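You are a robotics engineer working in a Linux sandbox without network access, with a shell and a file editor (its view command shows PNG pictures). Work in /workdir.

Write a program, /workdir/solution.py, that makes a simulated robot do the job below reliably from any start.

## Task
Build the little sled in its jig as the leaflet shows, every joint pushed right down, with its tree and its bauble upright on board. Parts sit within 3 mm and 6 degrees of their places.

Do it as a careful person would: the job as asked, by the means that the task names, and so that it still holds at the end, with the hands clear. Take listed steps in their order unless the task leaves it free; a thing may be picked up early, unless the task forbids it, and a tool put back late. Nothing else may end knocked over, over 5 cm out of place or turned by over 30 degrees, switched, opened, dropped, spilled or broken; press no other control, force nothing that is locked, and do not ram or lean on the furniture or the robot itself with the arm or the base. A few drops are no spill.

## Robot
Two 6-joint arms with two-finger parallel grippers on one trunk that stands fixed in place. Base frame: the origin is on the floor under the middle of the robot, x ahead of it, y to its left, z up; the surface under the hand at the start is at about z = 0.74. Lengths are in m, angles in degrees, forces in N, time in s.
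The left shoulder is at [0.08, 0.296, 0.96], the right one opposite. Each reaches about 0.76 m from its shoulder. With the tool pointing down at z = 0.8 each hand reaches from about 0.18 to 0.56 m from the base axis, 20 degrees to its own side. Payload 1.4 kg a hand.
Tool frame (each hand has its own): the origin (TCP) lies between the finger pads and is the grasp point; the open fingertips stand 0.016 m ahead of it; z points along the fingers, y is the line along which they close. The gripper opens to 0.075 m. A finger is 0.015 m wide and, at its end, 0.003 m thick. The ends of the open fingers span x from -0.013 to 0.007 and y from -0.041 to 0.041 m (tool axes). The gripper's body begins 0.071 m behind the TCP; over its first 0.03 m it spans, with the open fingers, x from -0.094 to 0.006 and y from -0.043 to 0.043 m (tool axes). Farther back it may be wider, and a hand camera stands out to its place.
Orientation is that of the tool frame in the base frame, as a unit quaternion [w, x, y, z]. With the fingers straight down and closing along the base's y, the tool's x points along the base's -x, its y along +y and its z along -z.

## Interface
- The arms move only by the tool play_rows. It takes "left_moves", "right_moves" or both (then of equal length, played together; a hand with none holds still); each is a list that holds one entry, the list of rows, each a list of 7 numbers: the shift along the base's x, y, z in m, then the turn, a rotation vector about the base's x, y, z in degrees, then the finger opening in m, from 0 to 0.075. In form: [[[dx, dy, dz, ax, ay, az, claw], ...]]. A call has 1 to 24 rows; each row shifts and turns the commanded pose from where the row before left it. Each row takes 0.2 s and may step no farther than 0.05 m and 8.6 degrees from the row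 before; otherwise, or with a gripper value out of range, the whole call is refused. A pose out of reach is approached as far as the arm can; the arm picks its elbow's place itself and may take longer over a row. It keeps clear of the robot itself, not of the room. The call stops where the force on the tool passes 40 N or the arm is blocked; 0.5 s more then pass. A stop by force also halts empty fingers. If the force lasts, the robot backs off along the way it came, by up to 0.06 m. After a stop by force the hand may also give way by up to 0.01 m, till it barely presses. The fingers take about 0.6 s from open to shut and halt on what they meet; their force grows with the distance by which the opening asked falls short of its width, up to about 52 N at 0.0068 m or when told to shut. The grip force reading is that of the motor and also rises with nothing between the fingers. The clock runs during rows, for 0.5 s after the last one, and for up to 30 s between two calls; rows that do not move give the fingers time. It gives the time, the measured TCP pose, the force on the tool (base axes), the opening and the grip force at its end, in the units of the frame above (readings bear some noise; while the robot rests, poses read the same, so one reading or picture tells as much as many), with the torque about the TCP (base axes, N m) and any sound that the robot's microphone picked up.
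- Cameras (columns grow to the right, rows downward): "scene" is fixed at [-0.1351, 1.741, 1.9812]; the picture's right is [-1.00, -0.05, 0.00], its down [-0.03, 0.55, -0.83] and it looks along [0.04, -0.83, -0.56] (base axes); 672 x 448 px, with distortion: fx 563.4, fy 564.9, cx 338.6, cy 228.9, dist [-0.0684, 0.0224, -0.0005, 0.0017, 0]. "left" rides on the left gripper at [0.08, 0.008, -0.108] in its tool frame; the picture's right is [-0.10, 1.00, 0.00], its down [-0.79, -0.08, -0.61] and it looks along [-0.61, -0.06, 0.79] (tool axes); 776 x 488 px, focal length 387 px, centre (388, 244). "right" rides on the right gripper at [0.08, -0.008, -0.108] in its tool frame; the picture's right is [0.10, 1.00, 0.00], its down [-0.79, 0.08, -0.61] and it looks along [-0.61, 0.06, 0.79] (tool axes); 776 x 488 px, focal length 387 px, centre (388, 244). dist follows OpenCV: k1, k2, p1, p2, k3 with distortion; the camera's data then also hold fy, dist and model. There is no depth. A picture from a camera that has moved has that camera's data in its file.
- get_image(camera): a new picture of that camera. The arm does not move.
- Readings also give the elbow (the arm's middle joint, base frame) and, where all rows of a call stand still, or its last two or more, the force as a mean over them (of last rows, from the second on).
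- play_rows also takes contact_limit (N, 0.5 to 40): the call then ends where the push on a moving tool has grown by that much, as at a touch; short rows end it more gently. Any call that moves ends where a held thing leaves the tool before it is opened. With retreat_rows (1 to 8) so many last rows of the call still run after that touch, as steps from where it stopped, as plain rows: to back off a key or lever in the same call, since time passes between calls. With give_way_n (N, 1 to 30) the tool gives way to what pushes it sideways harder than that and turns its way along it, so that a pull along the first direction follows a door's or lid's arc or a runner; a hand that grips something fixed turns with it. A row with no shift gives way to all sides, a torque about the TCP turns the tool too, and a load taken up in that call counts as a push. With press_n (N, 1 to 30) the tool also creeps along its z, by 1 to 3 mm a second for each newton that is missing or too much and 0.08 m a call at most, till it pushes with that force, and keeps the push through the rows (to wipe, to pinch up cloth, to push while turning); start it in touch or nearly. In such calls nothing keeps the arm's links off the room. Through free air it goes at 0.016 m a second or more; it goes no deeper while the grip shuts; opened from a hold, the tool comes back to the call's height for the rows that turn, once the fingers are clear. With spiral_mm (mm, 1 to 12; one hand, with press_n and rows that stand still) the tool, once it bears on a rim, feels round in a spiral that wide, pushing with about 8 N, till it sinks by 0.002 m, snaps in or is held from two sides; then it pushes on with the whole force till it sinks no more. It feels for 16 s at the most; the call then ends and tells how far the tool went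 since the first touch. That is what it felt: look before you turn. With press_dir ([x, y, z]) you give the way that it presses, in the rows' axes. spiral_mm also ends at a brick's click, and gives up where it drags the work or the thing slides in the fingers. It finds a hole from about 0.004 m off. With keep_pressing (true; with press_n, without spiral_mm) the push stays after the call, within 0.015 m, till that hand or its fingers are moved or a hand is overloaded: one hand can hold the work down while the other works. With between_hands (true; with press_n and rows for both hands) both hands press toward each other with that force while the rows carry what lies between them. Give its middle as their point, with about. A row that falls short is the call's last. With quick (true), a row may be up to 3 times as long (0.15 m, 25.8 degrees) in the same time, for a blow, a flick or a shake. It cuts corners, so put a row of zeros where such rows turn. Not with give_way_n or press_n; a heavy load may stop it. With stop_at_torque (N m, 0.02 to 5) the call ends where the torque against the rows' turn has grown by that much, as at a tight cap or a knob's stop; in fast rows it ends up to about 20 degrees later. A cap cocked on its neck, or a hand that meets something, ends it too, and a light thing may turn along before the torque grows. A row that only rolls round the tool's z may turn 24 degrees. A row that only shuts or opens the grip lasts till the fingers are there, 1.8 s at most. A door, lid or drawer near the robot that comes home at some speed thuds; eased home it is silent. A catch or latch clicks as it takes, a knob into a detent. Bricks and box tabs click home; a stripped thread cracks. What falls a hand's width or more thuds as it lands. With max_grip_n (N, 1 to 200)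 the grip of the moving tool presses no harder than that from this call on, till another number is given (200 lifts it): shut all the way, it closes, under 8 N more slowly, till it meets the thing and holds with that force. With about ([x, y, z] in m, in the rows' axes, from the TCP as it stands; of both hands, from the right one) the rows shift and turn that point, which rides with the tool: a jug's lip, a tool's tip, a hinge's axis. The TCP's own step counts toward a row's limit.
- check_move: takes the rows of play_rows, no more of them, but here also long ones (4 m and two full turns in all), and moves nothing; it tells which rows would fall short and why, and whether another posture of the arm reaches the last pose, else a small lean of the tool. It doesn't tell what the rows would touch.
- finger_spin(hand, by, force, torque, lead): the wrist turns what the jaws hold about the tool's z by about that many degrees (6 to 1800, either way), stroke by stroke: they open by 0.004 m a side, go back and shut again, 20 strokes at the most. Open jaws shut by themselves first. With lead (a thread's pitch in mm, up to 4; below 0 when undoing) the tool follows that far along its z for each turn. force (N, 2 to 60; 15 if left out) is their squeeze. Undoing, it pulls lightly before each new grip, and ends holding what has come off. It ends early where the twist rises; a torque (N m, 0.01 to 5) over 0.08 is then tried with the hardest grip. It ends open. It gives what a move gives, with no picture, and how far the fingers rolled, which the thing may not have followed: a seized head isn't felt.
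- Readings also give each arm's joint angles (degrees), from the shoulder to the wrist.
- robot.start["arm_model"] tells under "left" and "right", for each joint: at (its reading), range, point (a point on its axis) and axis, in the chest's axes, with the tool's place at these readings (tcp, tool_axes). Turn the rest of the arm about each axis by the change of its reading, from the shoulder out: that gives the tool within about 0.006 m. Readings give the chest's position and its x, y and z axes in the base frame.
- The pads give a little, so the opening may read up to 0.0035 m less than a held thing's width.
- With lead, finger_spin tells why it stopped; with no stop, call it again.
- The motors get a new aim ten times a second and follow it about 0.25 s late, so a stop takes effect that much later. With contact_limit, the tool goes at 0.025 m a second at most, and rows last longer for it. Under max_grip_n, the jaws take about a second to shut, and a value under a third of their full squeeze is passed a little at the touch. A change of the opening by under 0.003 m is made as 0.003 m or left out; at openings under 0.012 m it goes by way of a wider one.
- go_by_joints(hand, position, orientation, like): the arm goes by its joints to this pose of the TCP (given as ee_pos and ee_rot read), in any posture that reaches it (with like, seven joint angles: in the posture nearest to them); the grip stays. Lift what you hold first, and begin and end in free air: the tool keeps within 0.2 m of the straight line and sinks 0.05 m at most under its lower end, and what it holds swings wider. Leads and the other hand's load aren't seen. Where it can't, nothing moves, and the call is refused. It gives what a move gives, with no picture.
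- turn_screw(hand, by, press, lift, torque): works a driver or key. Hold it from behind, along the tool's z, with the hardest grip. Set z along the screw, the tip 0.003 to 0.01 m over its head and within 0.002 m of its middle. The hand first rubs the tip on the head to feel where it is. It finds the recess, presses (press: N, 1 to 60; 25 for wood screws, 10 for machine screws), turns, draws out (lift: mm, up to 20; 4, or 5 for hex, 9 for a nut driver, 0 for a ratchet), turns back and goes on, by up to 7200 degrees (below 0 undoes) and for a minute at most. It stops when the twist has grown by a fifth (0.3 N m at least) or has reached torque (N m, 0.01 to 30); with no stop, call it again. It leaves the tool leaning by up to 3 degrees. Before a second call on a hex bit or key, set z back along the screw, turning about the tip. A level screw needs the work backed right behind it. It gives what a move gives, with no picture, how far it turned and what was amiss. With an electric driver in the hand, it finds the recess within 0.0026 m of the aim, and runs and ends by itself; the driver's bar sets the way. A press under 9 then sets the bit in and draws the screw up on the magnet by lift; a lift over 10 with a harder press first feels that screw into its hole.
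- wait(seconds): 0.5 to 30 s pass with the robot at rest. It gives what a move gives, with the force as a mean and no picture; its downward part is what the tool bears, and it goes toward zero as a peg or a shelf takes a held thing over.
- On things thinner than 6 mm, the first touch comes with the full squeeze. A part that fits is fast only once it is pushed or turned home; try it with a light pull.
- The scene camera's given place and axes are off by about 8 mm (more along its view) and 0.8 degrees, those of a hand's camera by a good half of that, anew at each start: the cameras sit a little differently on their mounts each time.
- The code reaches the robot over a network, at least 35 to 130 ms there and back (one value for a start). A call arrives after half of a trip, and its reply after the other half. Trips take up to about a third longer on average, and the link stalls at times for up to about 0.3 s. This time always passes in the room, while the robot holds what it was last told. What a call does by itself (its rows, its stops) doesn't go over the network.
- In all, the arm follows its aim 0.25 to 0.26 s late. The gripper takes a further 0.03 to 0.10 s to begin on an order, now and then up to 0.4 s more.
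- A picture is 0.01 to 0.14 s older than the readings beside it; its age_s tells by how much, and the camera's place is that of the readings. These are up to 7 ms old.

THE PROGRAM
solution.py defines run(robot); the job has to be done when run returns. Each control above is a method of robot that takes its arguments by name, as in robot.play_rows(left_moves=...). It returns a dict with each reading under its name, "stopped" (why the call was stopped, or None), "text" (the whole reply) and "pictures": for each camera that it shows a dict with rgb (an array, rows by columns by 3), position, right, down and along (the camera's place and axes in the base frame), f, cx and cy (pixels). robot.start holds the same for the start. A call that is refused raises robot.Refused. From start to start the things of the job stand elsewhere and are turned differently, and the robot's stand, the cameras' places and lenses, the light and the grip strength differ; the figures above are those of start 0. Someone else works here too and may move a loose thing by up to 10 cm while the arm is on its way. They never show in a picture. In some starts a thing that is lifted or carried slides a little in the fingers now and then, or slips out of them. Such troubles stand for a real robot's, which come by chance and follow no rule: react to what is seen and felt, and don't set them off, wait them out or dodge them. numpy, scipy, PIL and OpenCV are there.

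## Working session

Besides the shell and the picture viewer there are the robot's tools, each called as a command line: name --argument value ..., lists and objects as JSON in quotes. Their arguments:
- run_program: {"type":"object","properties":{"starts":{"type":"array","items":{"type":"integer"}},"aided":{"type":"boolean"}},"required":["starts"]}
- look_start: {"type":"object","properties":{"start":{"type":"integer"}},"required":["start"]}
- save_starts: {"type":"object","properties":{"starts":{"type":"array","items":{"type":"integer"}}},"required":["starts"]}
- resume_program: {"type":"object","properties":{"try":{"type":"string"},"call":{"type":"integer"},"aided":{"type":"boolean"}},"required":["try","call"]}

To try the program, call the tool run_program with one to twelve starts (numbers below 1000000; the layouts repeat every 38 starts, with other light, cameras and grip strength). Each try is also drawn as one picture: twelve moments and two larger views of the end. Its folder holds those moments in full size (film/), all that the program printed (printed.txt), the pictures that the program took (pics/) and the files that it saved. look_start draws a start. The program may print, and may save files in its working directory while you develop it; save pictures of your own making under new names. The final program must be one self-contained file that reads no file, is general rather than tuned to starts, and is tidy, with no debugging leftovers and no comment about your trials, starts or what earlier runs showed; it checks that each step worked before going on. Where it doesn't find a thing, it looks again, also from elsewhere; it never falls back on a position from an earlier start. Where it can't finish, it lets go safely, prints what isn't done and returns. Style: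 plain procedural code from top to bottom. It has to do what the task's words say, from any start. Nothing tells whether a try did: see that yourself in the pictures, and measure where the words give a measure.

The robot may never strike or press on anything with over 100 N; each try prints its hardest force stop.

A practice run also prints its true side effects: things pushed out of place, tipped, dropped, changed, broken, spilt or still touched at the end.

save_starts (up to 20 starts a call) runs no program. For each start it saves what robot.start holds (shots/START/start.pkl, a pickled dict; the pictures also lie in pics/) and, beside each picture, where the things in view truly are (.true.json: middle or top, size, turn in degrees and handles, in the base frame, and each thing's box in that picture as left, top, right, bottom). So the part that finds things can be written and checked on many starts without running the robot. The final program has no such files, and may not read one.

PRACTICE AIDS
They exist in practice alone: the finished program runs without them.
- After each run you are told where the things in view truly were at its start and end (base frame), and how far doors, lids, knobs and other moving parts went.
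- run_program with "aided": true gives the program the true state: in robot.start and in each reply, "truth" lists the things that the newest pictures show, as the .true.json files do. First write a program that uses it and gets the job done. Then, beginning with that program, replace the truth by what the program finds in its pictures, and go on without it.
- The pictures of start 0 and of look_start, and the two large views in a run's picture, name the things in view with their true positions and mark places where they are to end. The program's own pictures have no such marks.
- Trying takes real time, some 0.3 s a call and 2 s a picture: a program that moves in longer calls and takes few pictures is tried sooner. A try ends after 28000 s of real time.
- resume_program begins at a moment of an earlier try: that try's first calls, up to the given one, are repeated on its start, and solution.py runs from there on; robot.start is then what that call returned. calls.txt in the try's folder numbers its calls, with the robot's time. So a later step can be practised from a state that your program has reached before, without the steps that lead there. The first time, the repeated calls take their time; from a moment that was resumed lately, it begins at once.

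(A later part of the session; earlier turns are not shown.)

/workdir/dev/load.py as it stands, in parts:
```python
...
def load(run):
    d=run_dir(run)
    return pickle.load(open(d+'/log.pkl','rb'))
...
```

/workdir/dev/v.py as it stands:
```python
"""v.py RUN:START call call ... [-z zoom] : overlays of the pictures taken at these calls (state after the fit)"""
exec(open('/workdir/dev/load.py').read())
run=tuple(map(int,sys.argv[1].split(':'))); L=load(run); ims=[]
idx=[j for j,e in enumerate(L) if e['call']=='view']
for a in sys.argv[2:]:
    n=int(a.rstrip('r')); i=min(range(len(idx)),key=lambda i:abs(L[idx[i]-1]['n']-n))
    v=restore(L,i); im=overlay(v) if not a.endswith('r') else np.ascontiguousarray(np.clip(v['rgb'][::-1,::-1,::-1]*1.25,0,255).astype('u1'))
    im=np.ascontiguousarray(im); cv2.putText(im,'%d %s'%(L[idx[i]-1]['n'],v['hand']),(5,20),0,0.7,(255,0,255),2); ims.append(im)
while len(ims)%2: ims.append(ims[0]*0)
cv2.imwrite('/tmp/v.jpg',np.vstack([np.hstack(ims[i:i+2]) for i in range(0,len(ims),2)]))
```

```bash
cd /workdir && cat dev/n.py && python3 dev/n.py 53 | sed 's/^\(== [^ ]*\).*missing \[\]/\1/' | cut -c1-2600
```

```text
"""compact notes: n.py RUN [START] [from to [width]]"""
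import sys,glob,re
run=int(sys.argv[1]); pat='%03d_start%s'%(run,sys.argv[2] if len(sys.argv)>2 else '*')
for d in sorted(glob.glob('/workdir/runs/'+pat)):
    try: L=[l.rstrip() for l in open(d+'/notes.txt')]
    except OSError: print('==',d[-12:],'no notes'); continue
    if len(sys.argv)>3:
        a,b=int(sys.argv[3]),int(sys.argv[4]) if len(sys.argv)>4 else 10**6
        for l in L:
            if l and a<=int(l.split()[0])<=b: print(re.sub(' +',' ',l)[:int(sys.argv[5]) if len(sys.argv)>5 else 150])
        continue
    cur=dict(t='== '+d.split('/')[-1],f=0,d=0,x=[]); out=[cur]
    for l in L:
        if not l: continue
        w=l.split()
        if ' plan ' in l or ' again ' in l:
            m=re.match(r"(\d+) (.*) plan (None|False|\('(\w)\w+', (\w)\w+, '([\d.]+)')",l)
            t='%s %s:%s'%(m[1],m[2][:4],'NONE' if not m[4] else m[4]+('' if m[5]=='T' else '(rest)')+m[6].split('.')[0]) if m else l
            cur=dict(t=t,f=0,d=0,F=0,h='',x=[]); out.append(cur)
        elif w[1]=='feel': cur['f']+=1
        elif w[1]=='drive':
            v=re.findall(r'\[(.*?)\]',l); cur['d']+=1; cur['F']=-float(v[0].split()[2]); cur['h']=v[1].split()[2]
        elif w[1] not in('pick','over','down','width','sled','held','straighten','true','guess','sightings','cap'): cur['x'].append(' '.join(w)[:120].replace("'",''))
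    print(' | '.join(' '.join([c['t']]+(['f%d'%c['f']] if c['f']>3 else [])+(['d%d F%.0f h%s'%(c['d'],c['F'],c['h'])] if c['d'] and (c['d']>18 or abs(float(c['h']))>0.6) else ['F%.0f'%c['F']] if c['d'] else [])+c['x']) for c in out))
== 053_start114 | 32 runn:l1 F6 | 77 runn:l1 F6 | 124 bear:l8 F28 | 217 bear:l1 F26 | 320 wide:l2 F15 | 390 narr:l2 F10 | 465 narr:l5 F8 526 FAULT [] [narrow slat 1] 532 FAULT [] [narrow slat 1] | 532 narrow slat 1 again ('left', '2.1') F6 568 FAULT [] [narrow slat 2] | 568 narrow slat 2 again ('left', '1.8') F8 | 607 back:l9 d9 F15 h10.0 673 backrest poke left 35 2.46 690 poke [0.0 0.0 2.5] [-1.4 1.1 9.6] [-0.2 -10.5 0.1] [0.5 1.6 0.6] [0.4 2.0 1.4] [0.4 1.3 0.0] 0.90 [0.4 0.1 2.8] 693 poke [0.4 -0.1 2.5] [-1.3 1.2 9.5] [-0.1 -10.3 0.0] [0.5 1.7 0.6] [0.5 2.1 1.5] [0.5 1.4 0.0] 0.90 [0.2 0.1 1.7] 696 poke [0.7 -0.2 4.0] [-1.1 1.2 9.3] [0.1 -9.1 -0.1] [0.6 1.8 0.6] [0.6 2.2 1.5] [0.6 1.5 0.0] 0.90 [0.1 0.2 1.6] 699 poke [1.1 -0.3 5.8] [-1.0 1.3 9.0] [0.1 -8.2 -0.1] [0.7 1.9 0.5] [0.6 2.3 1.5] [0.6 1.5 -0.0] 0.91 [0.2 0.1 1.6] 702 poke [1.5 -0.4 7.8] [-0.6 1.5 8.8] [0.1 -5.5 -0.3] [0.8 2.0 0.5] [0.7 2.5 1.4] [0.5 1.6 -0.1] 0.91 [0.2 0.3 1.5] 705 poke [1.8 -0.5 7.8] [-0.2 1.6 8.2] [0.1 -0.6 -0.5] [0.8 2.1 0.5] [0.9 2.7 1.4] [0.6 1.7 -0.1] 0.92 [0.1 0.2 1.7] 708 poke [1.6 -0.7 10.1] [0.2 1.8 7.1] [0.1 5.2 -0.6] [0.8 2.3 0.3] [0.9 3.0 1.1] [0.6 1.8 -0.1] 0.92 [-0.1 0.3 1.7] 711 poke [0.6 -1.2 10.1] [0.2 1.9 6.8] [0.2 6.4 -0.5] [0.8 2.3 0.2] [0.8 3.0 0.9] [0.6 1.7 -0.1] 0.92 [-0.1 0.2 1.8] 714 poke [-0.3 -1.6 10.1] [0.1 1.8 6.8] [0.3 6.5 -0.5] [0.7 2.2 0.2] [0.7 3.0 0.9] [0.5 1.8 -0.1] 0.93 [-0.1 0.2 1.8] 717 poke [-0.9 -2.0 10.1] [-0.0 1.7 6.8] [0.3 6.5 -0.4] [0.7 2.1 0.2] [0.7 2.9 0.9] [0.4 1.8 -0.1] 0.92 [-0.2 0.2 1.7] 720 poke [-1.5 -2.2 10.1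] [-0.3 1.7 6.8] [0.3 5.8 -0.2] [0.5 2.1 0.3] [0.5 2.8 1.0] [0.3 1.8 -0.1] 0.93 [-0.1 0.2 1.7] 723 poke [-1.9 -2.4 10.1] [-0.4 1.5 6.9] [0.3 4.2 -0.0] [0.4 1.9 0.4] [0.5 2.6 1.0] [0.1 1.8 -0.1] 0.93 [-0.0 0.2 1.6] 726 poke [-2.3 -2.4 10.1] [-0.6 1.2 7.1] [0.3 2.7 0.1] [0.1 1.7 0.5] [0.1 2.4 1.1] [-0.1 1.8 -0.1] 0.93 [-0.1 0.2 1.6] 729 poke [-2.4 -2.5 12.7] [-1.3 0.4 6.4] [3.0 -1.3 0.0] [-0.1 1.9 0.6] [-0.1 2.5 1.4] [-0.2 1.9 -0.1] 0.48 [-2.3 0.3 -1. 732 poke [-1.2 -2.2 15.7] [-0.4 1.0 4.1] [3.3 -4.0 0.1] [-0.0 1.9 0.7] [-0.2 2.4 1.6] [-0.4 1.9 -0.1] 0.91 [-0.0 0.1 1.5 735 poke [0.0 -2.2 15.7] [-0.3 1.1 3.8] [3.4 -4.0 0.1] [-0.0 2.0 0.6] [-0.2 2.5 1.6] [-0.4 1.9 -0.1] 0.92 [0.0 0.1 1.5] 738 poke [1.0 -2.3 15.7] [-0.1 1.1 3.4] [3.4 -3.5 -0.1] [0.0 2.1 0.5] [-0.1 2.6 1.6] [-0.3 1.9 -0.1] 0.92 [0.1 0.1 1.5] 741 poke [1.8 -2.4 15.7] [0.1 1.1 3.1] [3.3 -1.9 -0.2] [0.0 2.1 0.6] [-0.1 2.6 1.6] [-0.2 1.9 -0.1] 0.92 [-0.0 0.1 1.5] 744 poke [2.1 -2.5 19.1] [0.2 1.1 2.0] [2.9 1.9 -0.2] [0.2 2.0 0.6] [0.1 2.5 1.6] [-0.1 1.9 -0.1] 
== 053_start121 | 32 runn:l1 f6 F6 | 95 runn:l1 F6 | 146 bear:l4 F28 | 234 bear:l2 F22 | 323 wide:l1 F12 | 395 narr:l2 F8 | 452 narr:l4 F12 | 514 back:l9 d7 F9 h10.5 581 backrest poke left 35 2.46 602 poke [0.0 0.0 2.5] [-1.6 0.6 10.2] [0.6 -9.2 0.4] [0.3 1.0 0.3] [0.4 1.0 0.1] [0.2 1.1 0.3] 0.92 [-0.9 -0.5 1.4] 605 poke [0.4 -0.0 2.5] [-1.5 0.6 10.2] [0.5 -9.2 0.4] [0.3 1.0 0.2] [0.5 1.0 0.1] [0.3 1.0 0.3] 0.93 [-0.7 -0.6 1.4] 608 poke [0.7 -0.0 4.0] [-1.4 0.7 10.0] [0.9 -8.1 0.3] [0.4 1.0 0.2] [0.5 0.9 0.1] [0.4 1.1 0.2] 0.92 [-0.8 -0.5 1.4] 611 poke [1.1 -0.1 5.8] [-1.3 0.7 9.8] [0.5 -7.1 0.1] [0.5 1.0 0.2] [0.5 0.9 0.1] [0.4 1.0 0.2] 0.92 [-0.8 -0.5 1.4] 614 poke [1.5 -0.1 7.8] [-0.9 0.7 8.9] [0.4 -4.5 0.3] [0.5 1.0 0.2] [0.6 1.0 0.1] [0.5 1.1 0.2] 0.91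 [-0.8 -0.5 1.4] 617 poke [1.8 -0.1 7.8] [-0.4 0.8 8.0] [0.1 0.8 0.2] [0.5 1.0 0.2] [0.5 1.0 0.1] [0.4 1.1 0.2] 0.92 [-0.8 -0.4 1.5] 620 poke [1.3 -0.2 10.1] [-0.4 0.8 7.6] [-0.0 2.3 0.2] [0.5 1.0 0.2] [0.6 1.0 0.1] [0.5 1.3 0.1] 0.94 [-0.8 -0.5 1.5] 623 poke [0.6 -0.3 12.7] [-1.1 0.5 6.0] [-0.5 -0.0 0.2] [0.4 1.1 0.2] [0.6 1.1 0.0] [0.3 1.1 0.3] 0.46 [-2.7 -0.7 -4.9] 626 poke [0.7 -0.4 12.7] [-0.5 -0.4 1.2] [-1.1 -0.1 0.3] [0.5 1.0 0.2] [0.6 1.2 -0.1] [0.3 0.9 0.3] 0.70 [0.4 -0.9 -0.4] 629 poke [0.7 -0.2 12.7] [0.3 0.6 -0.1] [-0.1 0.0 0.0] [0.4 0.9 0.3] [0.6 0.9 0.1] [0.3 1.0 0.3] 0.90 [-0.8 -0.4 1.3] 632 poke [0.4 -0.5 19.6] [0.3 0.6 -0.2] [0.1 -0.6 -0.0] [0.5 0.8 0.2] [0.6 0.9 0.0] [0.3 1.0 0.2] 0.90 [-0.9 -0.3 1.2] | 637 tow :r(rest)41 | 680 tow :l1 F15 | 756 tree:r10 d14 F20 h1.4 842 FAULT [] [narrow slat 1, narrow slat 2] 851 FAULT [] [narrow slat 1, narrow slat 2] | 851 narrow slat 1 again ('left', '2.9') F6 | 892 baub:r6 944 FIN [] 1688
== 053_start123 | 32 runn:l1 F6 | 78 runn:l1 F6 | 126 bear:l2 F28 | 204 bear:l1 F28 | 317 wide:l1 332 TROUBLE dropped 363 SEARCH [144.9 146.4 15.3 90.4 -112.7 -35.1] | 363 wide:NONE 365 FIN [wide slat not fitted, narrow slat not fitted, narrow slat not fitted, backrest not fitted, tow bar not
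== 053_start124 | 32 runn:l1 F6 | 76 runn:l1 F6 | 120 bear:l2 F28 | 225 bear:l(rest)37 | 256 bear:l(rest)21 | 289 bear:l1 F28 | 387 wide:r3 F8 | 453 narr:l2 F8 | 521 narr:r5 F8 | 577 back:l2 d14 F28 h-1.5 683 FAULT [] [wide slat, narrow slat 2, narrow slat 1] 690 FAULT [] [wide slat, narrow slat 2, narrow slat 1] | 690 wide slat again ('left', '4.2') F10 735 FAULT [] [backrest] 736 backrest poke left 30 1.93 755 poke [0.0 0.0 2.5] [0.1 -0.2 1.6] [3.1 -0.3 -0.0] [0.2 0.5 0.8] [0.2 0.2 -0.1] [0.1 0.3 0.5] 0.94 [0.5 -0.8 2.0] 758 poke [0.0 0.0 2.5] [0.1 0.4 0.9] [2.4 -0.3 -0.1] [0.2 1.5 1.7] [0.2 0.9 -0.1] [0.2 1.2 0.9] 0.93 [0.4 -0.9 1.9] 761 poke [0.0 -0.1 4.0] [0.3 1.2 0.1] [1.6 -0.3 -0.1] [0.3 2.7 2.6] [0.2 1.8 -0.1] [0.3 2.4 1.4] 0.90 [0.3 -0.9 1.9] 764 poke [0.1 -0.4 8.3] [0.4 2.1 -1.1] [0.5 -0.2 -0.2] [0.4 4.7 4.4] [0.4 3.3 -0.3] [0.5 4.2 2.1] 0.89 [0.3 -0.9 1.7] | 767 backrest again False 773 FAULT [] [narrow slat 2, narrow slat 1, wide slat] | 773 tow :r2 d10 F10 h-1.2 853 FAULT [backrest] [tow bar] 860 FAULT [] [backrest] 861 backrest poke left 30 1.94 880 poke [0.0 0.0 2.5] [0.4 -0.3 1.7] [3.2 0.3 -0.0] [0.5 0.0 0.1] [0.5 0.1 0.6] [-0.1 -1.7 -1.2] 0.93 [0.6 -0.3 1.9] 883 poke [-0.1 0.0 2.5] [0.4 -0.1 1.5] [3.0 0.1 -0.0] [0.6 0.2 -0.0] [0.5 0.4 0.5] [-0.1 -1.7 -1.2] 0.94 [0.5 -0.3 2.0] 886 poke [-0.1 0.1 4.0] [0.4 1.0 0.4] [1.6 -0.3 -0.1] [0.4 1.5 0.1] [0.5 2.1 1.5] [-0.1 -1.7 -1.2] 0.92 [0.5 -0.3 1.9] 889 poke [-0.1 -0.3 8.3] [0.6 2.1 -1.1] [0.4 -0.3 -0.2] [0.6 3.2 -0.1] [0.7 4.2 2.2] [-0.1 -1.7 -1.2] 0.89 [0.4 -0.4 1.7 | 892 backrest again False 898 FAULT [] [narrow slat 2, narrow slat 1, wide slat, tow bar] | 898 narrow slat 2 again ('left', '1.7') F8 950 FAULT [] [backrest] | 950 tree:r2 965 TROUBLE missed 972 SEARCH [-4.5 14.0 33.6 -146.3 -50.5 -87.7] | 972 tree:r(rest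)21 975 TROUBLE moved 1003 SEARCH [73.4 -474.2 0.7 74.0 130.6 -43.4] | 1003 tree:r9 1006 TROUBLE moved 1033 SEARCH [105.2 154.7 -16.3 -143.1 -58.7 -20.6] | 1033 tree:NONE 1035 FIN [tree not fitted, bauble not fitted] 1876
== 053_start126 | 32 tow :l(rest)24 | 68 runn:l2 F6 | 119 runn:l2 F6 | 165 bear:l5 d13 F22 h8.3 | 244 bear:l1 F18 | 318 wide:r5 F10 | 382 narr:l2 387 TROUBLE moved 394 SEARCH [0.8 -0.6 -6.2 -171.8 -52.9 0.6] | 394 narr:l2 398 TROUBLE moved 405 SEARCH [-0.1 -0.1 -6.0 171.9 53.4 -1.0] | 405 narr:l2 409 TROUBLE moved 416 SEARCH [0.8 0.2 -5.9 -171.8 -53.4 0.8] | 416 narr:l2 F10 | 476 narr:r7 F15 | 549 back:l14 d10 F18 h9.8 616 backrest poke left 35 2.88 633 poke [0.0 0.0 2.5] [-1.8 0.3 9.1] [0.1 -15.7 -0.2] [-0.7 0.7 0.2] [-0.8 0.8 0.3] [-0.3 0.5 0.1] 0.91 [0.0 -1.0 4.5] 636 poke [0.4 0.0 2.5] [-1.7 0.4 9.0] [0.1 -16.0 -0.1] [-0.6 0.8 0.2] [-0.7 1.0 0.5] [-0.2 0.7 0.1] 0.91 [-1.0 -0.2 1.0] 639 poke [0.7 0.0 4.0] [-1.3 0.4 8.9] [0.2 -15.9 -0.1] [-0.3 0.9 0.2] [-0.4 1.0 0.5] [0.1 0.7 0.0] 0.91 [-1.0 -0.2 0.9] 642 poke [1.1 0.0 5.8] [-1.2 0.5 8.9] [0.2 -16.0 -0.1] [-0.1 0.9 0.2] [-0.3 1.0 0.5] [0.3 0.8 -0.0] 0.92 [-1.1 -0.2 1.0] 645 poke [1.5 0.0 7.8] [-1.0 0.4 8.9] [0.2 -16.1 -0.0] [0.0 0.9 0.2] [0.0 1.0 0.4] [0.5 0.7 0.0] 0.91 [-1.0 -0.1 0.9] 648 poke [1.8 0.1 7.8] [-0.8 0.5 8.8] [0.2 -16.2 -0.0] [0.2 0.9 0.2] [0.1 1.1 0.5] [0.6 0.8 -0.0] 0.90 [-1.0 -0.2 0.9] 651 poke [2.1 0.0 7.8] [-0.6 0.5 8.8] [0.2 -16.1 0.1] [0.5 0.9 0.3] [0.4 1.1 0.6] [0.8 0.8 -0.1] 0.90 [-1.0 -0.2 0.8] 654 poke [2.3 0.0 7.8] [-0.3 0.6 8.8] [0.2 -16.1 0.1] [0.7 0.9 0.3] [0.6 1.1 0.6] [1.1 0.8 -0.1] 0.91 [-1.0 -0.2 0.9] 657 poke [2.3 0.0 7.8] [-0.2 0.6 8.7] [0.2 -15.9 0.1] [0.7 1.0 0.3] [0.7 1.2 0.6] [1.1 0.9 -0.1] 0.92 [-1.0 -0.2 0.8] 660 poke [2.3 -0.0 7.8] [-0.2 0.7 8.7] [0.3 -15.9 0.1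] [0.7 1.1 0.3] [0.7 1.3 0.6] [1.0 0.9 -0.1] 0.92 [-0.9 -0.2 0.8] 663 poke [2.3 -0.0 7.8] [-0.1 0.6 8.6] [0.2 -15.9 0.1] [0.8 1.1 0.3] [0.7 1.2 0.6] [1.0 1.0 -0.1] 0.92 [-1.0 -0.2 0.8] 666 poke [2.3 -0.0 7.8] [-0.2 0.7 8.7] [0.3 -15.9 0.1] [0.8 1.1 0.3] [0.7 1.3 0.7] [1.0 1.0 -0.1] 0.92 [-1.0 -0.2 0.8] 669 poke [2.3 -0.0 7.8] [-0.1 0.7 8.6] [0.2 -15.8 0.1] [0.8 1.1 0.3] [0.7 1.3 0.7] [1.0 1.0 -0.1] 0.91 [-1.0 -0.2 0.9] 672 poke [2.3 -0.0 7.8] [-0.1 0.7 8.6] [0.3 -15.8 0.1] [0.8 1.1 0.3] [0.7 1.3 0.6] [1.1 1.0 -0.1] 0.91 [-1.0 -0.2 0.9] 675 poke [2.3 -0.1 7.8] [-0.1 0.7 8.6] [0.3 -15.8 0.1] [0.8 1.2 0.3] [0.7 1.3 0.7] [1.1 1.1 -0.1] 0.91 [-1.0 -0.2 0.9] 678 poke [2.3 -0.0 7.8] [0.0 0.7 8.6] [0.3 -15.8 0.1] [0.8 1.2 0.3] [0.7 1.4 0.7] [1.2 1.1 -0.1] 0.92 [-1.0 -0.2 0.9] 681 poke [2.3 -0.0 7.8] [-0.1 0.8 8.6] [0.3 -15.7 0.2] [0.8 1.2 0.3] [0.8 1.4 0.7] [1.1 1.1 -0.1] 0.91 [-0.9 -0.2 0.8] 684 poke [2.3 -0.0 7.8] [-0.0 0.7 8.6] [0.3 -15.7 0.2] [0.8 1.2 0.4] [0.8 1.4 0.7] [1.1 1.1 -0.1] 0.92 [-1.0 -0.2 0.9] 687
== 053_start150 | 32 runn:l2 F6 | 86 runn:l1 F6 | 135 bear:l9 F15 | 201 bear:l1 d16 F28 h7.7 305 FAULT [] [runner 1, bearer 1, bearer 2] 311 FAULT [] [runner 1, bearer 1, bearer 2] | 311 bearer 2 again ('left', '0.9') d16 F28 h3.2 410 FAULT [] [bearer 2] | 410 bearer 2 again ('left', '0.9') F28 509 FAULT [] [bearer 2] | 509 wide:l3 F22 | 605 narr:l2 F8 | 682 narr:l9 F12 | 747 back:l11 d14 F28 h6.6 807 backrest poke left 35 2.52 826 poke [0.0 0.0 2.5] [-2.1 -0.2 8.0] [-0.4 -15.6 -0.2] [-1.4 1.0 0.8] [-1.3 1.2 2.7] [-1.3 0.9 1.1] 0.90 [1.2 -0.2 2.0 829 poke [0.4 -0.0 2.5] [-2.0 -0.2 8.0] [-0.3 -15.7 -0.2] [-1.3 1.0 0.7] [-1.2 1.2 2.6] [-1.2 0.8 1.0] 0.89 [1.3 -0.1 1. 832 poke [0.7 -0.1 4.0] [-1.9 -0.2 7.9] [-0.3 -15.7 -0.1] [-1.3 1.0 0.6] [-1.2 1.2 2.6] [-1.0 0.9 0.9] 0.90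 [1.4 -0.1 1. 835 poke [1.1 -0.1 5.8] [-1.7 -0.1 7.9] [-0.3 -15.7 -0.1] [-1.1 1.1 0.6] [-1.1 1.3 2.7] [-1.0 0.9 0.9] 0.89 [1.4 -0.2 1. 838 poke [1.5 -0.1 7.8] [-1.4 -0.1 7.8] [-0.2 -15.8 -0.1] [-1.0 1.2 0.6] [-0.9 1.5 2.8] [-0.8 1.0 0.8] 0.89 [1.4 -0.2 1. 841 poke [1.8 -0.1 7.8] [-1.2 -0.0 7.8] [-0.2 -15.8 -0.0] [-0.7 1.4 0.6] [-0.7 1.6 2.8] [-0.6 1.1 0.7] 0.88 [1.4 -0.1 1. 844 poke [2.1 -0.1 7.8] [-0.8 0.1 7.7] [-0.2 -15.5 0.1] [-0.3 1.5 0.6] [-0.4 1.7 2.9] [-0.2 1.1 0.6] 0.88 [1.4 -0.2 1.6] 847 poke [2.3 -0.2 7.8] [-0.4 0.2 7.5] [-0.1 -15.0 0.1] [-0.0 1.6 0.6] [-0.1 1.9 3.0] [0.1 1.3 0.5] 0.87 [1.3 -0.2 1.7] 850 poke [2.3 -0.2 7.8] [-0.1 0.4 7.4] [-0.0 -14.8 0.2] [0.3 1.7 0.6] [0.4 2.0 3.0] [0.4 1.4 0.4] 0.88 [1.3 -0.2 1.7] 853 poke [2.3 -0.3 7.8] [0.2 0.4 7.4] [0.0 -14.6 0.3] [0.6 1.8 0.6] [0.7 2.1 3.0] [0.8 1.4 0.3] 0.88 [1.3 -0.2 1.6] 856 poke [2.3 -0.3 7.8] [0.7 0.8 6.9] [0.5 -14.1 0.5] [1.0 2.3 0.8] [1.1 2.7 3.5] [1.1 1.8 0.2] 0.88 [1.4 -0.2 1.6] 859 poke [2.3 -0.5 7.8] [1.0 1.3 6.4] [1.2 -13.5 0.7] [1.3 2.8 0.8] [1.4 3.3 3.7] [1.2 2.1 0.1] 0.89 [1.4 -0.1 1.6] 862 poke [2.3 -0.8 7.8] [1.2 1.4 6.1] [1.8 -11.3 0.7] [1.4 2.9 0.7] [1.4 3.4 3.5] [1.2 2.3 0.1] 0.91 [1.3 -0.1 1.7] 865 poke [2.3 -1.1 7.8] [1.2 1.5 5.6] [2.2 -7.3 0.6] [1.4 3.0 0.6] [1.4 3.6 3.3] [1.2 2.3 0.1] 0.93 [1.2 -0.1 1.7] 868 poke [2.3 -1.3 7.8] [0.9 1.2 5.2] [2.5 -0.5 0.6] [1.2 2.6 0.7] [2.0 5.3 1.7] [1.0 2.1 0.2] 0.92 [1.0 -0.3 1.7] 871 poke [1.8 -1.5 10.1] [0.6 1.1 5.2] [2.9 3.7 0.6] [1.1 2.5 0.8] [2.1 6.0 1.1] [1.0 1.9 0.3] 0.91 [0.9 -0.3 1.7] 874 poke [0.7 -1.6 10.1] [0.5 1.1 5.1] [2.9 4.1 0.6] [1.1 2.4 0.8] [2.0 5.6 1.5] [0.9 1.9 0.3] 0.91 [0.8 -0.3 1.7] 877 poke [-0.1 -1.7 10.1] [0.3 1.0 5.1] [2.8 4.0 0.6] [1.1 2.5 0.8] [2.3 5.8 1.2] [0.8 1.9 0.3] 0.90 [0.7 -0.4 1.8] 880 poke [-0.8 -1.7 10.1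] [0.0 1.0 5.0] [2.
```

```bash
cd /workdir && python3 - <<'E'
import re
s=open('dev/n.py').read()
s=s.replace("""        elif w[1]=='feel': cur['f']+=1""","""        elif w[1]=='poke':
            v=re.findall(r'\\[(.*?)\\]',l); cur['p']=cur.get('p',0)+1
            t='P%d F%s h%s t%s'%(cur['p'],v[0].split()[2],v[1].split()[2],v[2].split()[1])
            if cur['x'] and cur['x'][-1].startswith('P'): cur['x'][-1]=t
            else: cur['p']=1; cur['x'].append(t)
        elif w[1]=='feel': cur['f']+=1""")
open('dev/n.py','w').write(s)
E
python3 dev/n.py 53 | sed 's/^\(== [^ ]*\).*missing \[\]/\1/' | cut -c1-2600 | grep -v "start12[34]" | sed 's/.* | \([0-9]* back:\)/\1/'; python3 dev/n.py 53 123 315 400 200
```

```text
607 back:l9 d9 F15 h10.0 673 backrest poke left 35 2.46 P21 F27.9 h-0.0 t-0.2 755 FAULT [] [narrow slat 1] 761 FAULT [] [narrow slat 1] | 761 narrow slat 1 again ('left', '2.0') F6 | 799 tow :r(rest)22 | 832 tow :l2 F12 | 890 tree:r8 917 TROUBLE missed 923 SEARCH [32.5 13.5 -0.2 -14.7 -168.9 -34.6] | 923 tree:r7 d16 F20 h0.9 1016 FAULT [] [narrow slat 2] 1024 FAULT [] [narrow slat 2, narrow slat 1] | 1024 narrow slat 2 again ('left', '1.8') F10 | 1074 baub:r6 1121 FIN [] 2203
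514 back:l9 d7 F9 h10.5 581 backrest poke left 35 2.46 P11 F19.6 h-0.2 t-0.6 | 637 tow :r(rest)41 | 680 tow :l1 F15 | 756 tree:r10 d14 F20 h1.4 842 FAULT [] [narrow slat 1, narrow slat 2] 851 FAULT [] [narrow slat 1, narrow slat 2] | 851 narrow slat 1 again ('left', '2.9') F6 | 892 baub:r6 944 FIN [] 1688
549 back:l14 d10 F18 h9.8 616 backrest poke left 35 2.88 P45 F7.8 h8.2 t-15.4 770 backrest poke left 35 2.89 P30 F23.4 h-0.9 t-2.4 | 881 tow :l2 F12 | 947 tree:r3 F15 | 1033 baub:r4 1087 FIN [] 1949
747 back:l11 d14 F28 h6.6 807 backrest poke left 35 2.52 P27 F28.0 h-1.7 t0.1 909 FAULT [] [wide slat, narrow slat 2, narrow slat 1, backrest] 915 FAULT [] [wide slat, narrow slat 2] | 915 wide slat again ('left', '3.7') F22 995 FAULT [] [narrow slat 1, backrest] | 995 narrow slat 1 again ('left', '1.9') F12 1036 FAULT [] [narrow slat 2, backrest] | 1036 tow :r12 F10 1128 FAULT [] [backrest] 1132 travel right no way 1132 travel right no way 1132 travel right no way 1134 FAULT [] [backrest] 1135 backrest poke left 35 2.62 P5 F10.6 h-0.0 t-1.3 | 1168 backrest again False 1174 FAULT [] [narrow slat 2, wide slat] | 1174 narrow slat 2 again ('left', '2.3') F12 1234 FAULT [] [backrest] | 1234 tree:r4 d17 F20 h2.7 1337 FAULT [] [narrow slat 1, backrest] 1345 FAULT [] [narrow slat 1, backrest] | 1345 narrow slat 1 again ('left', '1.9') F6 1380 FAULT [] [narrow slat 2] | 1380 narrow slat 2 again ('left', '3.1') F10 1435 FAULT [] [backrest, narrow slat 1] | 1442 baub:l1 1482 FAULT [] [backrest] 1483 backrest poke left 35 2.61 P4 F8.3 h0.0 t-0.8 | 1513 backrest again False 1519 FAULT [] [narrow slat 2, bauble] | 1519 narrow slat 2 again ('left', '38.5') F10 1572 FAULT [] [narrow slat 1, backrest] | 1572 narrow slat 1 again ('left', '38.4') F8 1610 FIN [] 3036
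317 sled r2(-0.0 0.1 0.1 2.9 0.1 -0.1|0.9) r1(0.2 0.1 0.2 3.0 0.1 -0.1|0.9) b2(0.1 -1.8 0.2 0.1 -0.4 -0.2|0.8) b1(0.1 -1.7 0.4 -0.1 -0.1 -0.1|0.8)
317 true rr(-0.1 -2.0 0.4|3) rr(-0.1 -1.0 0.4|3) br(-0.5 -2.0 0.0|1) br(-0.5 -2.0 0.0|1)
317 wide slat plan ('left', True, '1.6', '32') [-1.7 0.0 72.8 -0.0 -10.0 0.0]
322 pick wide slat 0.89 [-0.0 0.1 0.5 -0.2 0.2 -0.0] [2.3 0.8 45.7 0.5 -0.1 -0.1]
324 pick wide slat 0.91 [-0.2 0.1 0.5 -0.2 0.1 -0.1] [0.2 2.0 22.5 0.0 -0.2 -0.1]
329 pick wide slat 0.94 [-0.2 0.1 0.5 -0.2 0.1 -0.1] [-0.2 0.9 1.0 0.2 0.0 0.1]
330 width 0.0308 59.4 [-0.7 1.6 -0.5 0.2 0.0 0.1]
332 TROUBLE dropped
363 guess wide slat 0.915
363 SEARCH [144.9 146.4 15.3 90.4 -112.7 -35.1]
363 wide slat plan None None
365 FIN ['wide slat not fitted', 'narrow slat not fitted', 'narrow slat not fitted', 'backrest not fitted', 'tow bar not fitted', 'tree not fitted', 'bauble not fitted'] 1102
```

```bash
cd /workdir && cat > /tmp/a.py <<'E'
import pickle,sys
L=pickle.load(open('runs/053_start123/log.pkl','rb'))
for e in L:
    if e.get('n') and 328<=e['n']<=338:
        r=e['r']; kw={k:(v if 'moves' not in k else (len(v[0]),v[0][-1][-1])) for k,v in e['kw'].items()}
        print(e['n'],e['call'],kw,r.get('time_s'),r.get('left_width'),r.get('left_finger_force'),r.get('stopped'),r.get('left_ee_pos'))
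        t=r.get('truth')
        if t:
            for x in (t['things'] if isinstance(t,dict) else t):
                if x['name']=='wide slat': print('     ',x['centre'],x.get('yaw'),x.get('tilt'))
E
python3 /tmp/a.py; python3 dev/v.py 53:123 329 334 336 340
```

```text
328 play_rows {'left_moves': (2, 0.044)} 332.5 0.0445 0.1 None [0.3598, -0.1012, 0.7708]
      [0.364, -0.094, 0.756] -86.0 0
329 get_image {'camera': 'left'} None None None None None
      [0.364, -0.094, 0.756] -86.0 0
330 play_rows {'left_moves': (7, 0.0), 'max_grip_n': 200} 334.9 0.0308 59.4 None [0.3594, -0.1004, 0.7693]
      [0.363, -0.092, 0.756] -85.0 0
331 play_rows {'left_moves': (2, 0.0)} 335.8 0.0308 58.9 None [0.3596, -0.1002, 0.7736]
      [0.363, -0.092, 0.76] -85.0 0
332 play_rows {'left_moves': (4, 0.0)} 337.2 0.032 0.0 None [0.3569, -0.0977, 0.8051]
      [0.361, -0.09, 0.791] -85.0 1
333 play_rows {'right_moves': (1, 0.012)} 337.9 0.0308 59.1 None [0.3569, -0.0977, 0.8049]
      [0.361, -0.09, 0.791] -85.0 1
334 play_rows {'left_moves': (19, 0.0)} 342.3 0.0308 59.0 None [0.301, 0.4187, 0.998]
      [0.301, 0.416, 0.988] -66.0 0
335 play_rows {'right_moves': (15, 0.012)} 345.9 0.0308 59.1 None [0.3009, 0.4188, 0.998]
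      [0.301, 0.416, 0.988] -66.0 0
336 get_image {'camera': 'right'} None None None None None
      [0.301, 0.416, 0.988] -66.0 0
337 play_rows {'right_moves': (1, 0.012)} 347.1 0.0308 58.8 None [0.3009, 0.4187, 0.998]
      [0.301, 0.416, 0.988] -66.0 0
338 play_rows {'right_moves': (15, 0.012)} 350.7 0.0308 59.0 None [0.3009, 0.4186, 0.9979]
      [0.301, 0.416, 0.988] -66.0 0
```

View /tmp/v.jpg

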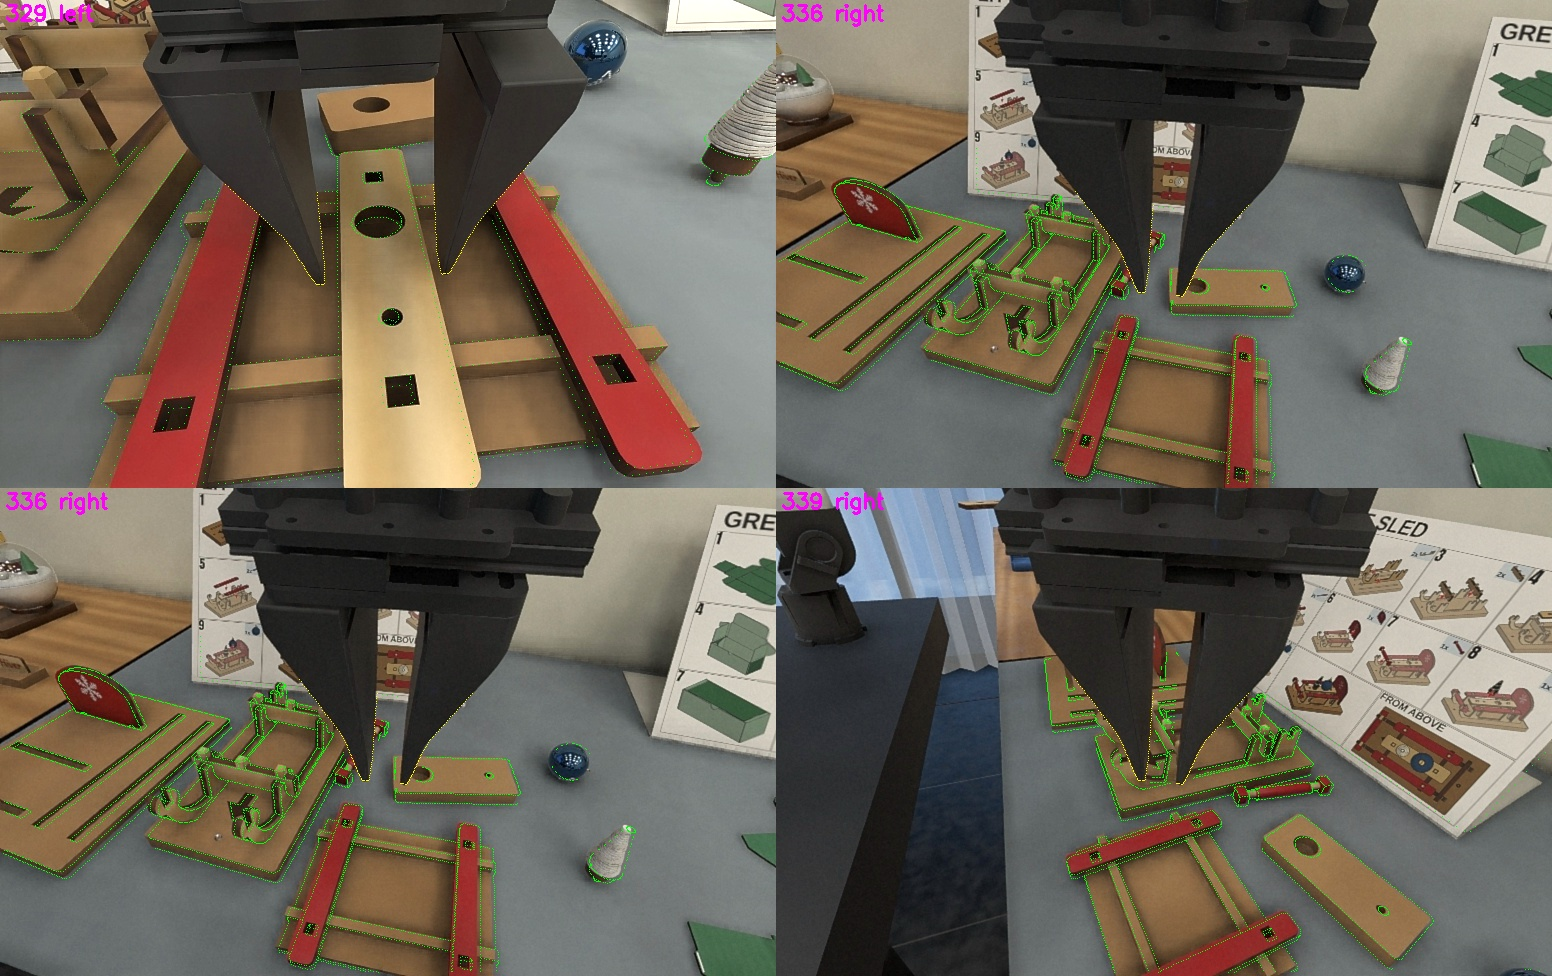

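```bash
cd /workdir && python3 dev/n.py 53 124 560 775 330 | cut -c1-330 | grep -v "pick\|width"
```

```text
560 drive [0.2 0.1 -3.5] 1 [-0.5 -0.6 5.0] [-0.8 0.3 0.1] [-0.4 -0.6 0.5] [-0.2 -0.4 0.6] [0.3 -0.9 0.5] 0.89
563 drive [0.3 0.3 -3.5] 1 [-0.4 -0.6 0.2] [-0.6 0.1 0.0] [-0.5 -0.5 0.4] [0.0 -0.4 0.5] [0.4 -0.8 0.4] 0.92
566 drive [0.7 0.4 -7.5] 1 [-0.3 -0.6 0.1] [-0.7 0.1 0.1] [-0.5 -0.6 0.3] [0.1 -0.4 0.3] [0.4 -0.7 0.3] 0.91
569 straighten 0 [-0.2 -0.5 0.2] [-0.8 0.1 0.1] [-0.3 -0.5 0.5] [0.2 -0.3 0.5] [0.6 -0.7 0.6] 0.92
577 sled r2(0.1 -0.1 -0.1 0.9 0.0 -0.0|0.8) r1(-0.1 -0.0 0.0 1.9 0.0 0.0|0.9) b1(0.2 -0.9 0.2 0.1 0.0 0.1|0.9) b2(0.1 -1.1 0.1 0.1 0.2 0.0|0.8) wt(0.4 -0.7 0.6 -0.8 0.2 0.1|0.9) n2(0.9 -1.2 -0.1 -0.6 -0.1 0.3|0.9) n1(0.2 -0.8 0.6 -0.6 0.2 0.0|0.9)
577 true rr(-0.1 -1.0 0.4|2) rr(-0.1 -1.0 0.4|1) br(0.5 -1.0 0.0|2) br(0.5 -1.0 0.0|0) nt(-0.0 -1.0 0.0|0) nt(-0.0 -1.0 0.0|0) wt(-0.0 -1.0 0.0|0)
577 backrest plan ('left', True, '2.5', '8') [89.5 2.0 107.6 -15.7 15.7 89.0]
597 held backrest 0.87 [0.2 -0.0 -0.9 0.5 -0.2 0.4]
600 over backrest 0.85 miss [-1.1 0.3 2.2 0.5 0.3 -0.1]
604 over backrest 0.88 miss [0.2 -0.2 1.9 -0.0 0.2 -0.1]
611 down [0.2 0.1 16.3 -0.0 -0.1 -0.1] 7
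613 feel [0.0 0.0 1.5] [0.4 0.9 16.1] [0.2 0.1 -0.0] [0.5 -1.0 0.4] [0.5 -0.9 0.2] [0.3 -0.9 0.2] 0.84
615 drive [0.0 0.0 0.0] 1 [0.3 -0.1 16.1] [0.2 0.2 -0.1] [0.5 -1.0 0.4] [0.5 -0.9 0.1] [0.3 -0.9 0.1] 0.84
618 drive [-0.1 -0.2 -2.0] 1 [0.9 -0.2 15.7] [0.2 0.1 0.2] [0.5 -1.0 0.4] [0.5 -0.9 0.2] [0.4 -0.9 0.1] 0.84
621 drive [-0.4 -0.4 -3.5] 1 [0.6 -0.1 15.7] [0.1 -0.3 0.2] [0.4 -0.9 0.3] [0.4 -0.8 0.1] [0.3 -0.9 0.1] 0.85
624 drive [-0.6 -0.6 -5.2] 3 [0.2 -0.1 15.7] [0.2 -0.4 -0.1] [0.3 -0.9 0.4] [0.3 -0.8 0.2] [0.1 -0.9 0.1] 0.84
627 drive [-0.5 -0.7 -7.1] 3 [0.2 0.0 15.3] [0.3 -0.4 -0.0] [0.2 -0.9 0.4] [0.2 -0.7 0.2] [0.0 -0.8 0.1] 0.83
630 drive [-0.4 -0.7 -9.3] 3 [0.2 -0.2 14.8] [0.1 -0.5 0.1] [0.1 -1.1 0.3] [0.1 -0.9 0.1] [-0.1 -1.0 0.1] 0.83
633 drive [-0.5 -0.6 -11.8] 3 [0.2 0.9 7.2] [0.3 -0.2 0.3] [0.2 1.8 1.7] [0.4 2.0 2.7] [0.1 1.8 -0.2] 0.83
636 drive [0.1 -0.7 -11.8] 1 [0.3 1.1 6.7] [0.2 -0.5 0.3] [0.2 2.2 1.7] [0.4 2.4 2.8] [0.0 2.2 -0.5] 0.82
639 drive [0.2 -0.8 -14.6] 3 [0.4 1.3 6.4] [0.2 -0.3 0.3] [0.2 2.4 1.8] [0.4 2.6 3.0] [0.0 2.3 -0.6] 0.84
642 drive [0.2 -0.9 -17.9] 3 [0.6 1.6 5.8] [0.0 0.2 0.3] [0.3 2.7 1.9] [0.4 2.9 3.3] [0.0 2.5 -0.6] 0.84
645 drive [0.0 -1.2 -21.6] 3 [0.4 3.4 1.3] [1.0 -0.5 0.1] [0.2 5.7 3.5] [0.1 5.9 1.9] [-0.5 4.7 -0.0] 0.79
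648 drive [0.2 -2.1 -21.6] 1 [0.4 3.5 1.2] [1.0 -0.7 0.0] [0.1 5.6 3.3] [0.0 5.7 1.7] [-0.4 4.6 0.1] 0.78
651 drive [0.3 -2.1 -25.8] 3 [0.5 1.7 -1.3] [0.1 -0.7 -0.1] [0.3 3.5 2.1] [0.4 3.8 4.3] [-0.1 3.2 -0.9] 0.82
654 drive [0.0 -1.3 -28.0] 1 [0.6 1.8 -1.5] [0.1 -0.7 -0.1] [0.3 3.5 2.0] [0.5 3.6 4.0] [-0.1 3.1 -1.0] 0.82
657 straighten 0 [0.4 1.7 -1.1] [0.3 -0.5 0.0] [0.1 3.5 2.0] [0.3 3.7 4.0] [-0.4 3.0 -0.8] 0.84
660 straighten -0.81 [0.3 1.7 -1.1] [0.3 -0.5 0.0] [0.0 3.4 2.0] [0.2 3.6 4.0] [-0.5 3.0 -0.8] 0.83
663 straighten -1.73 [0.3 1.5 -1.0] [0.4 -0.2 0.0] [0.1 3.2 2.0] [0.2 3.4 3.8] [-0.4 2.8 -0.8] 0.84
666 straighten -2.76 [0.2 1.6 -1.1] [0.4 -0.4 0.0] [0.0 3.1 2.0] [0.2 3.3 3.9] [-0.5 2.7 -0.7] 0.84
669 straighten -3.94 [0.2 1.5 -1.0] [0.4 -0.2 0.0] [-0.0 3.0 1.9] [0.1 3.2 3.7] [-0.5 2.6 -0.7] 0.84
672 straighten -5.28 [0.2 1.4 -1.1] [0.4 -0.3 0.1] [-0.0 2.9 1.9] [0.1 3.1 3.6] [-0.6 2.5 -0.7] 0.84
675 straighten -6 [0.2 1.4 -1.1] [0.4 -0.3 0.1] [-0.0 2.8 1.9] [0.1 3.0 3.6] [-0.5 2.5 -0.6] 0.84
683 sled r2(-0.8 0.0 -0.0 -2.7 0.1 0.0|0.8) r1(-1.1 0.0 -0.2 -2.0 -0.0 0.0|0.9) b1(-0.8 2.6 0.4 -0.6 -0.0 -0.1|0.6) b2(-1.8 1.7 0.8 -1.1 0.5 -1.5|0.6) wt(-0.6 3.2 2.3 -1.4 0.3 0.3|0.8) n2(-0.2 3.4 4.0 -0.1 -0.3 0.2|0.8) n1(-0.8 3.1 -0.8 -1.0 0.2 0.1|0.8) bt(-0.6 1.6 -0.8 0.0 -0.4 0.2|0.9)
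683 true rr(-1.1 1.0 0.4|2) rr(-0.1 1.0 0.4|3) br(-0.5 2.0 3.0|5) br(-0.5 2.0 3.0|4) bt(-0.5 1.0 -0.0|0) nt(-0.0 3.0 6.0|4) nt(-0.0 3.0 0.0|4) wt(-0.0 3.0 3.0|4)
683 FAULT [] ['wide slat', 'narrow slat 2', 'narrow slat 1']
690 sled r2(-0.3 -0.0 -0.3 -2.7 -0.1 0.1|0.9) r1(-0.7 0.0 -0.1 -2.1 -0.1 -0.0|0.9) b1(-0.2 2.1 0.9 -0.7 0.0 0.4|0.5) b2(-0.3 2.4 0.3 -0.4 0.7 0.2|0.5) wt(-0.2 3.2 2.7 -2.9 0.1 0.2|0.9) n2(-0.1 3.4 5.4 -1.8 0.2 0.2|0.8) n1(-0.4 2.9 -0.2 -2.2 0.1 0.1|0.9) bt(-0.7 1.5 -0.4 0.1 -0.5 0.1|0.9)
690 true rr(-1.1 1.0 0.4|2) rr(-0.1 1.0 0.4|3) br(-0.5 2.0 3.0|5) br(-0.5 2.0 3.0|4) bt(-0.5 1.0 -0.0|0) nt(-0.0 3.0 6.0|4) nt(-0.0 3.0 0.0|4) wt(-0.0 3.0 3.0|4)
690 FAULT [] ['wide slat', 'narrow slat 2', 'narrow slat 1']
690 wide slat again ('left', '4.2')
705 drive [0.0 0.0 0.0] 1 [-0.6 3.0 2.6] [-3.4 0.1 0.1] [-0.4 3.3 4.8] [0.1 2.5 -0.0] [-0.8 1.4 -0.1] 0.90
708 drive [0.1 -0.7 -2.0] 1 [-0.1 1.1 1.5] [-0.8 0.4 0.2] [0.8 4.1 0.2] [-0.3 0.8 0.6] [-0.1 0.9 -0.1] 0.87
711 drive [0.1 -0.3 -2.0] 1 [-0.1 0.4 1.4] [-0.6 0.3 0.2] [0.8 3.4 -0.1] [-0.3 0.2 0.7] [0.2 0.7 -0.1] 0.87
714 drive [0.2 -0.2 -3.5] 1 [0.0 0.6 0.9] [-0.5 0.3 0.1] [0.2 0.9 1.4] [-0.1 0.3 0.4] [0.3 0.6 -0.1] 0.88
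717 drive [0.3 -0.4 -5.2] 1 [-0.1 -0.2 0.6] [-0.3 0.1 0.1] [0.0 -0.0 0.7] [-0.3 -0.4 0.3] [0.6 0.5 -0.0] 0.88
720 drive [0.6 0.1 -9.7] 1 [-0.0 -0.4 0.5] [-0.3 0.1 0.1] [0.1 -0.3 0.3] [-0.3 -0.7 0.4] [0.8 0.4 -0.0] 0.88
723 straighten 0 [-0.1 -0.4 0.8] [-0.3 0.0 0.1] [0.0 -0.3 0.6] [-0.2 -0.6 0.5] [0.9 0.3 0.1] 0.89
735 sled r2(-0.1 -0.0 -0.3 0.2 0.0 0.1|0.9) r1(-0.4 0.1 -0.0 1.1 -0.1 -0.0|0.9) b1(-0.2 -0.3 0.3 -0.4 0.2 0.2|0.8) b2(-0.2 -0.2 0.4 -0.4 0.8 0.2|0.8) n2(-0.0 -0.1 0.9 -0.1 0.1 0.1|0.9) n1(-0.1 -0.2 0.1 -0.9 0.1 0.1|0.9) bt(-0.1 -0.5 1.6 2.0 -0.3 -0.0|0.9) wt(0.0 -0.2 0.6 -0.7 0.1 0.1|0.9)
735 true rr(-0.1 -1.0 0.4|1) rr(-0.1 0.0 0.4|0) br(-0.5 0.0 1.0|2) br(-0.5 0.0 1.0|1) bt(-0.5 -2.0 2.0|3) nt(-0.0 0.0 1.0|1) nt(-0.0 -0.0 0.0|1) wt(-0.0 0.0 1.0|1)
735 FAULT [] ['backrest']
736 backrest poke left 30 1.93
753 down [0.9 0.1 2.2 0.0 0.1 0.2] 3
755 poke [0.0 0.0 2.5] [0.1 -0.2 1.6] [3.1 -0.3 -0.0] [0.2 0.5 0.8] [0.2 0.2 -0.1] [0.1 0.3 0.5] 0.94 [0.5 -0.8 2.0]
758 poke [0.0 0.0 2.5] [0.1 0.4 0.9] [2.4 -0.3 -0.1] [0.2 1.5 1.7] [0.2 0.9 -0.1] [0.2 1.2 0.9] 0.93 [0.4 -0.9 1.9]
761 poke [0.0 -0.1 4.0] [0.3 1.2 0.1] [1.6 -0.3 -0.1] [0.3 2.7 2.6] [0.2 1.8 -0.1] [0.3 2.4 1.4] 0.90 [0.3 -0.9 1.9]
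764 poke [0.1 -0.4 8.3] [0.4 2.1 -1.1] [0.5 -0.2 -0.2] [0.4 4.7 4.4] [0.4 3.3 -0.3] [0.5 4.2 2.1] 0.89 [0.3 -0.9 1.7]
767 backrest again False
773 sled r2(0.1 -0.0 -0.2 -2.9 -0.1 0.1|0.9) r1(-0.4 0.0 -0.1 -2.3 -0.1 -0.0|0.9) b1(0.4 1.9 0.7 -0.8 -0.1 0.3|0.5) b2(0.1 2.0 0.5 -0.6 0.3 -0.0|0.6) n2(0.2 3.6 5.7 -1.9 0.1 0.1|0.8) n1(-0.1 3.0 -0.1 -2.3 0.1 0.0|0.9) wt(0.1 3.4 3.0 -3.1 0.1 0.0|0.9) bt(-0.0 1.6 -0.4 0.0 -0.2 0.1|0.9)
773 true rr(-0.1 1.0 0.4|2) rr(-0.1 2.0 0.4|3) br(-0.5 3.0 3.0|5) br(-0.5 2.0 3.0|4) bt(-0.5 2.0 -0.0|0) nt(-0.0 3.0 6.0|4) nt(-0.0 3.0 0.0|4) wt(-0.0 3.0 3.0|4)
773 FAULT [] ['narrow slat 2', 'narrow slat 1', 'wide slat']
773 tow bar plan ('right', True, '2.4', '13') [-115.5 -2.4 77.8 7.8 -7.8 89.8]
```

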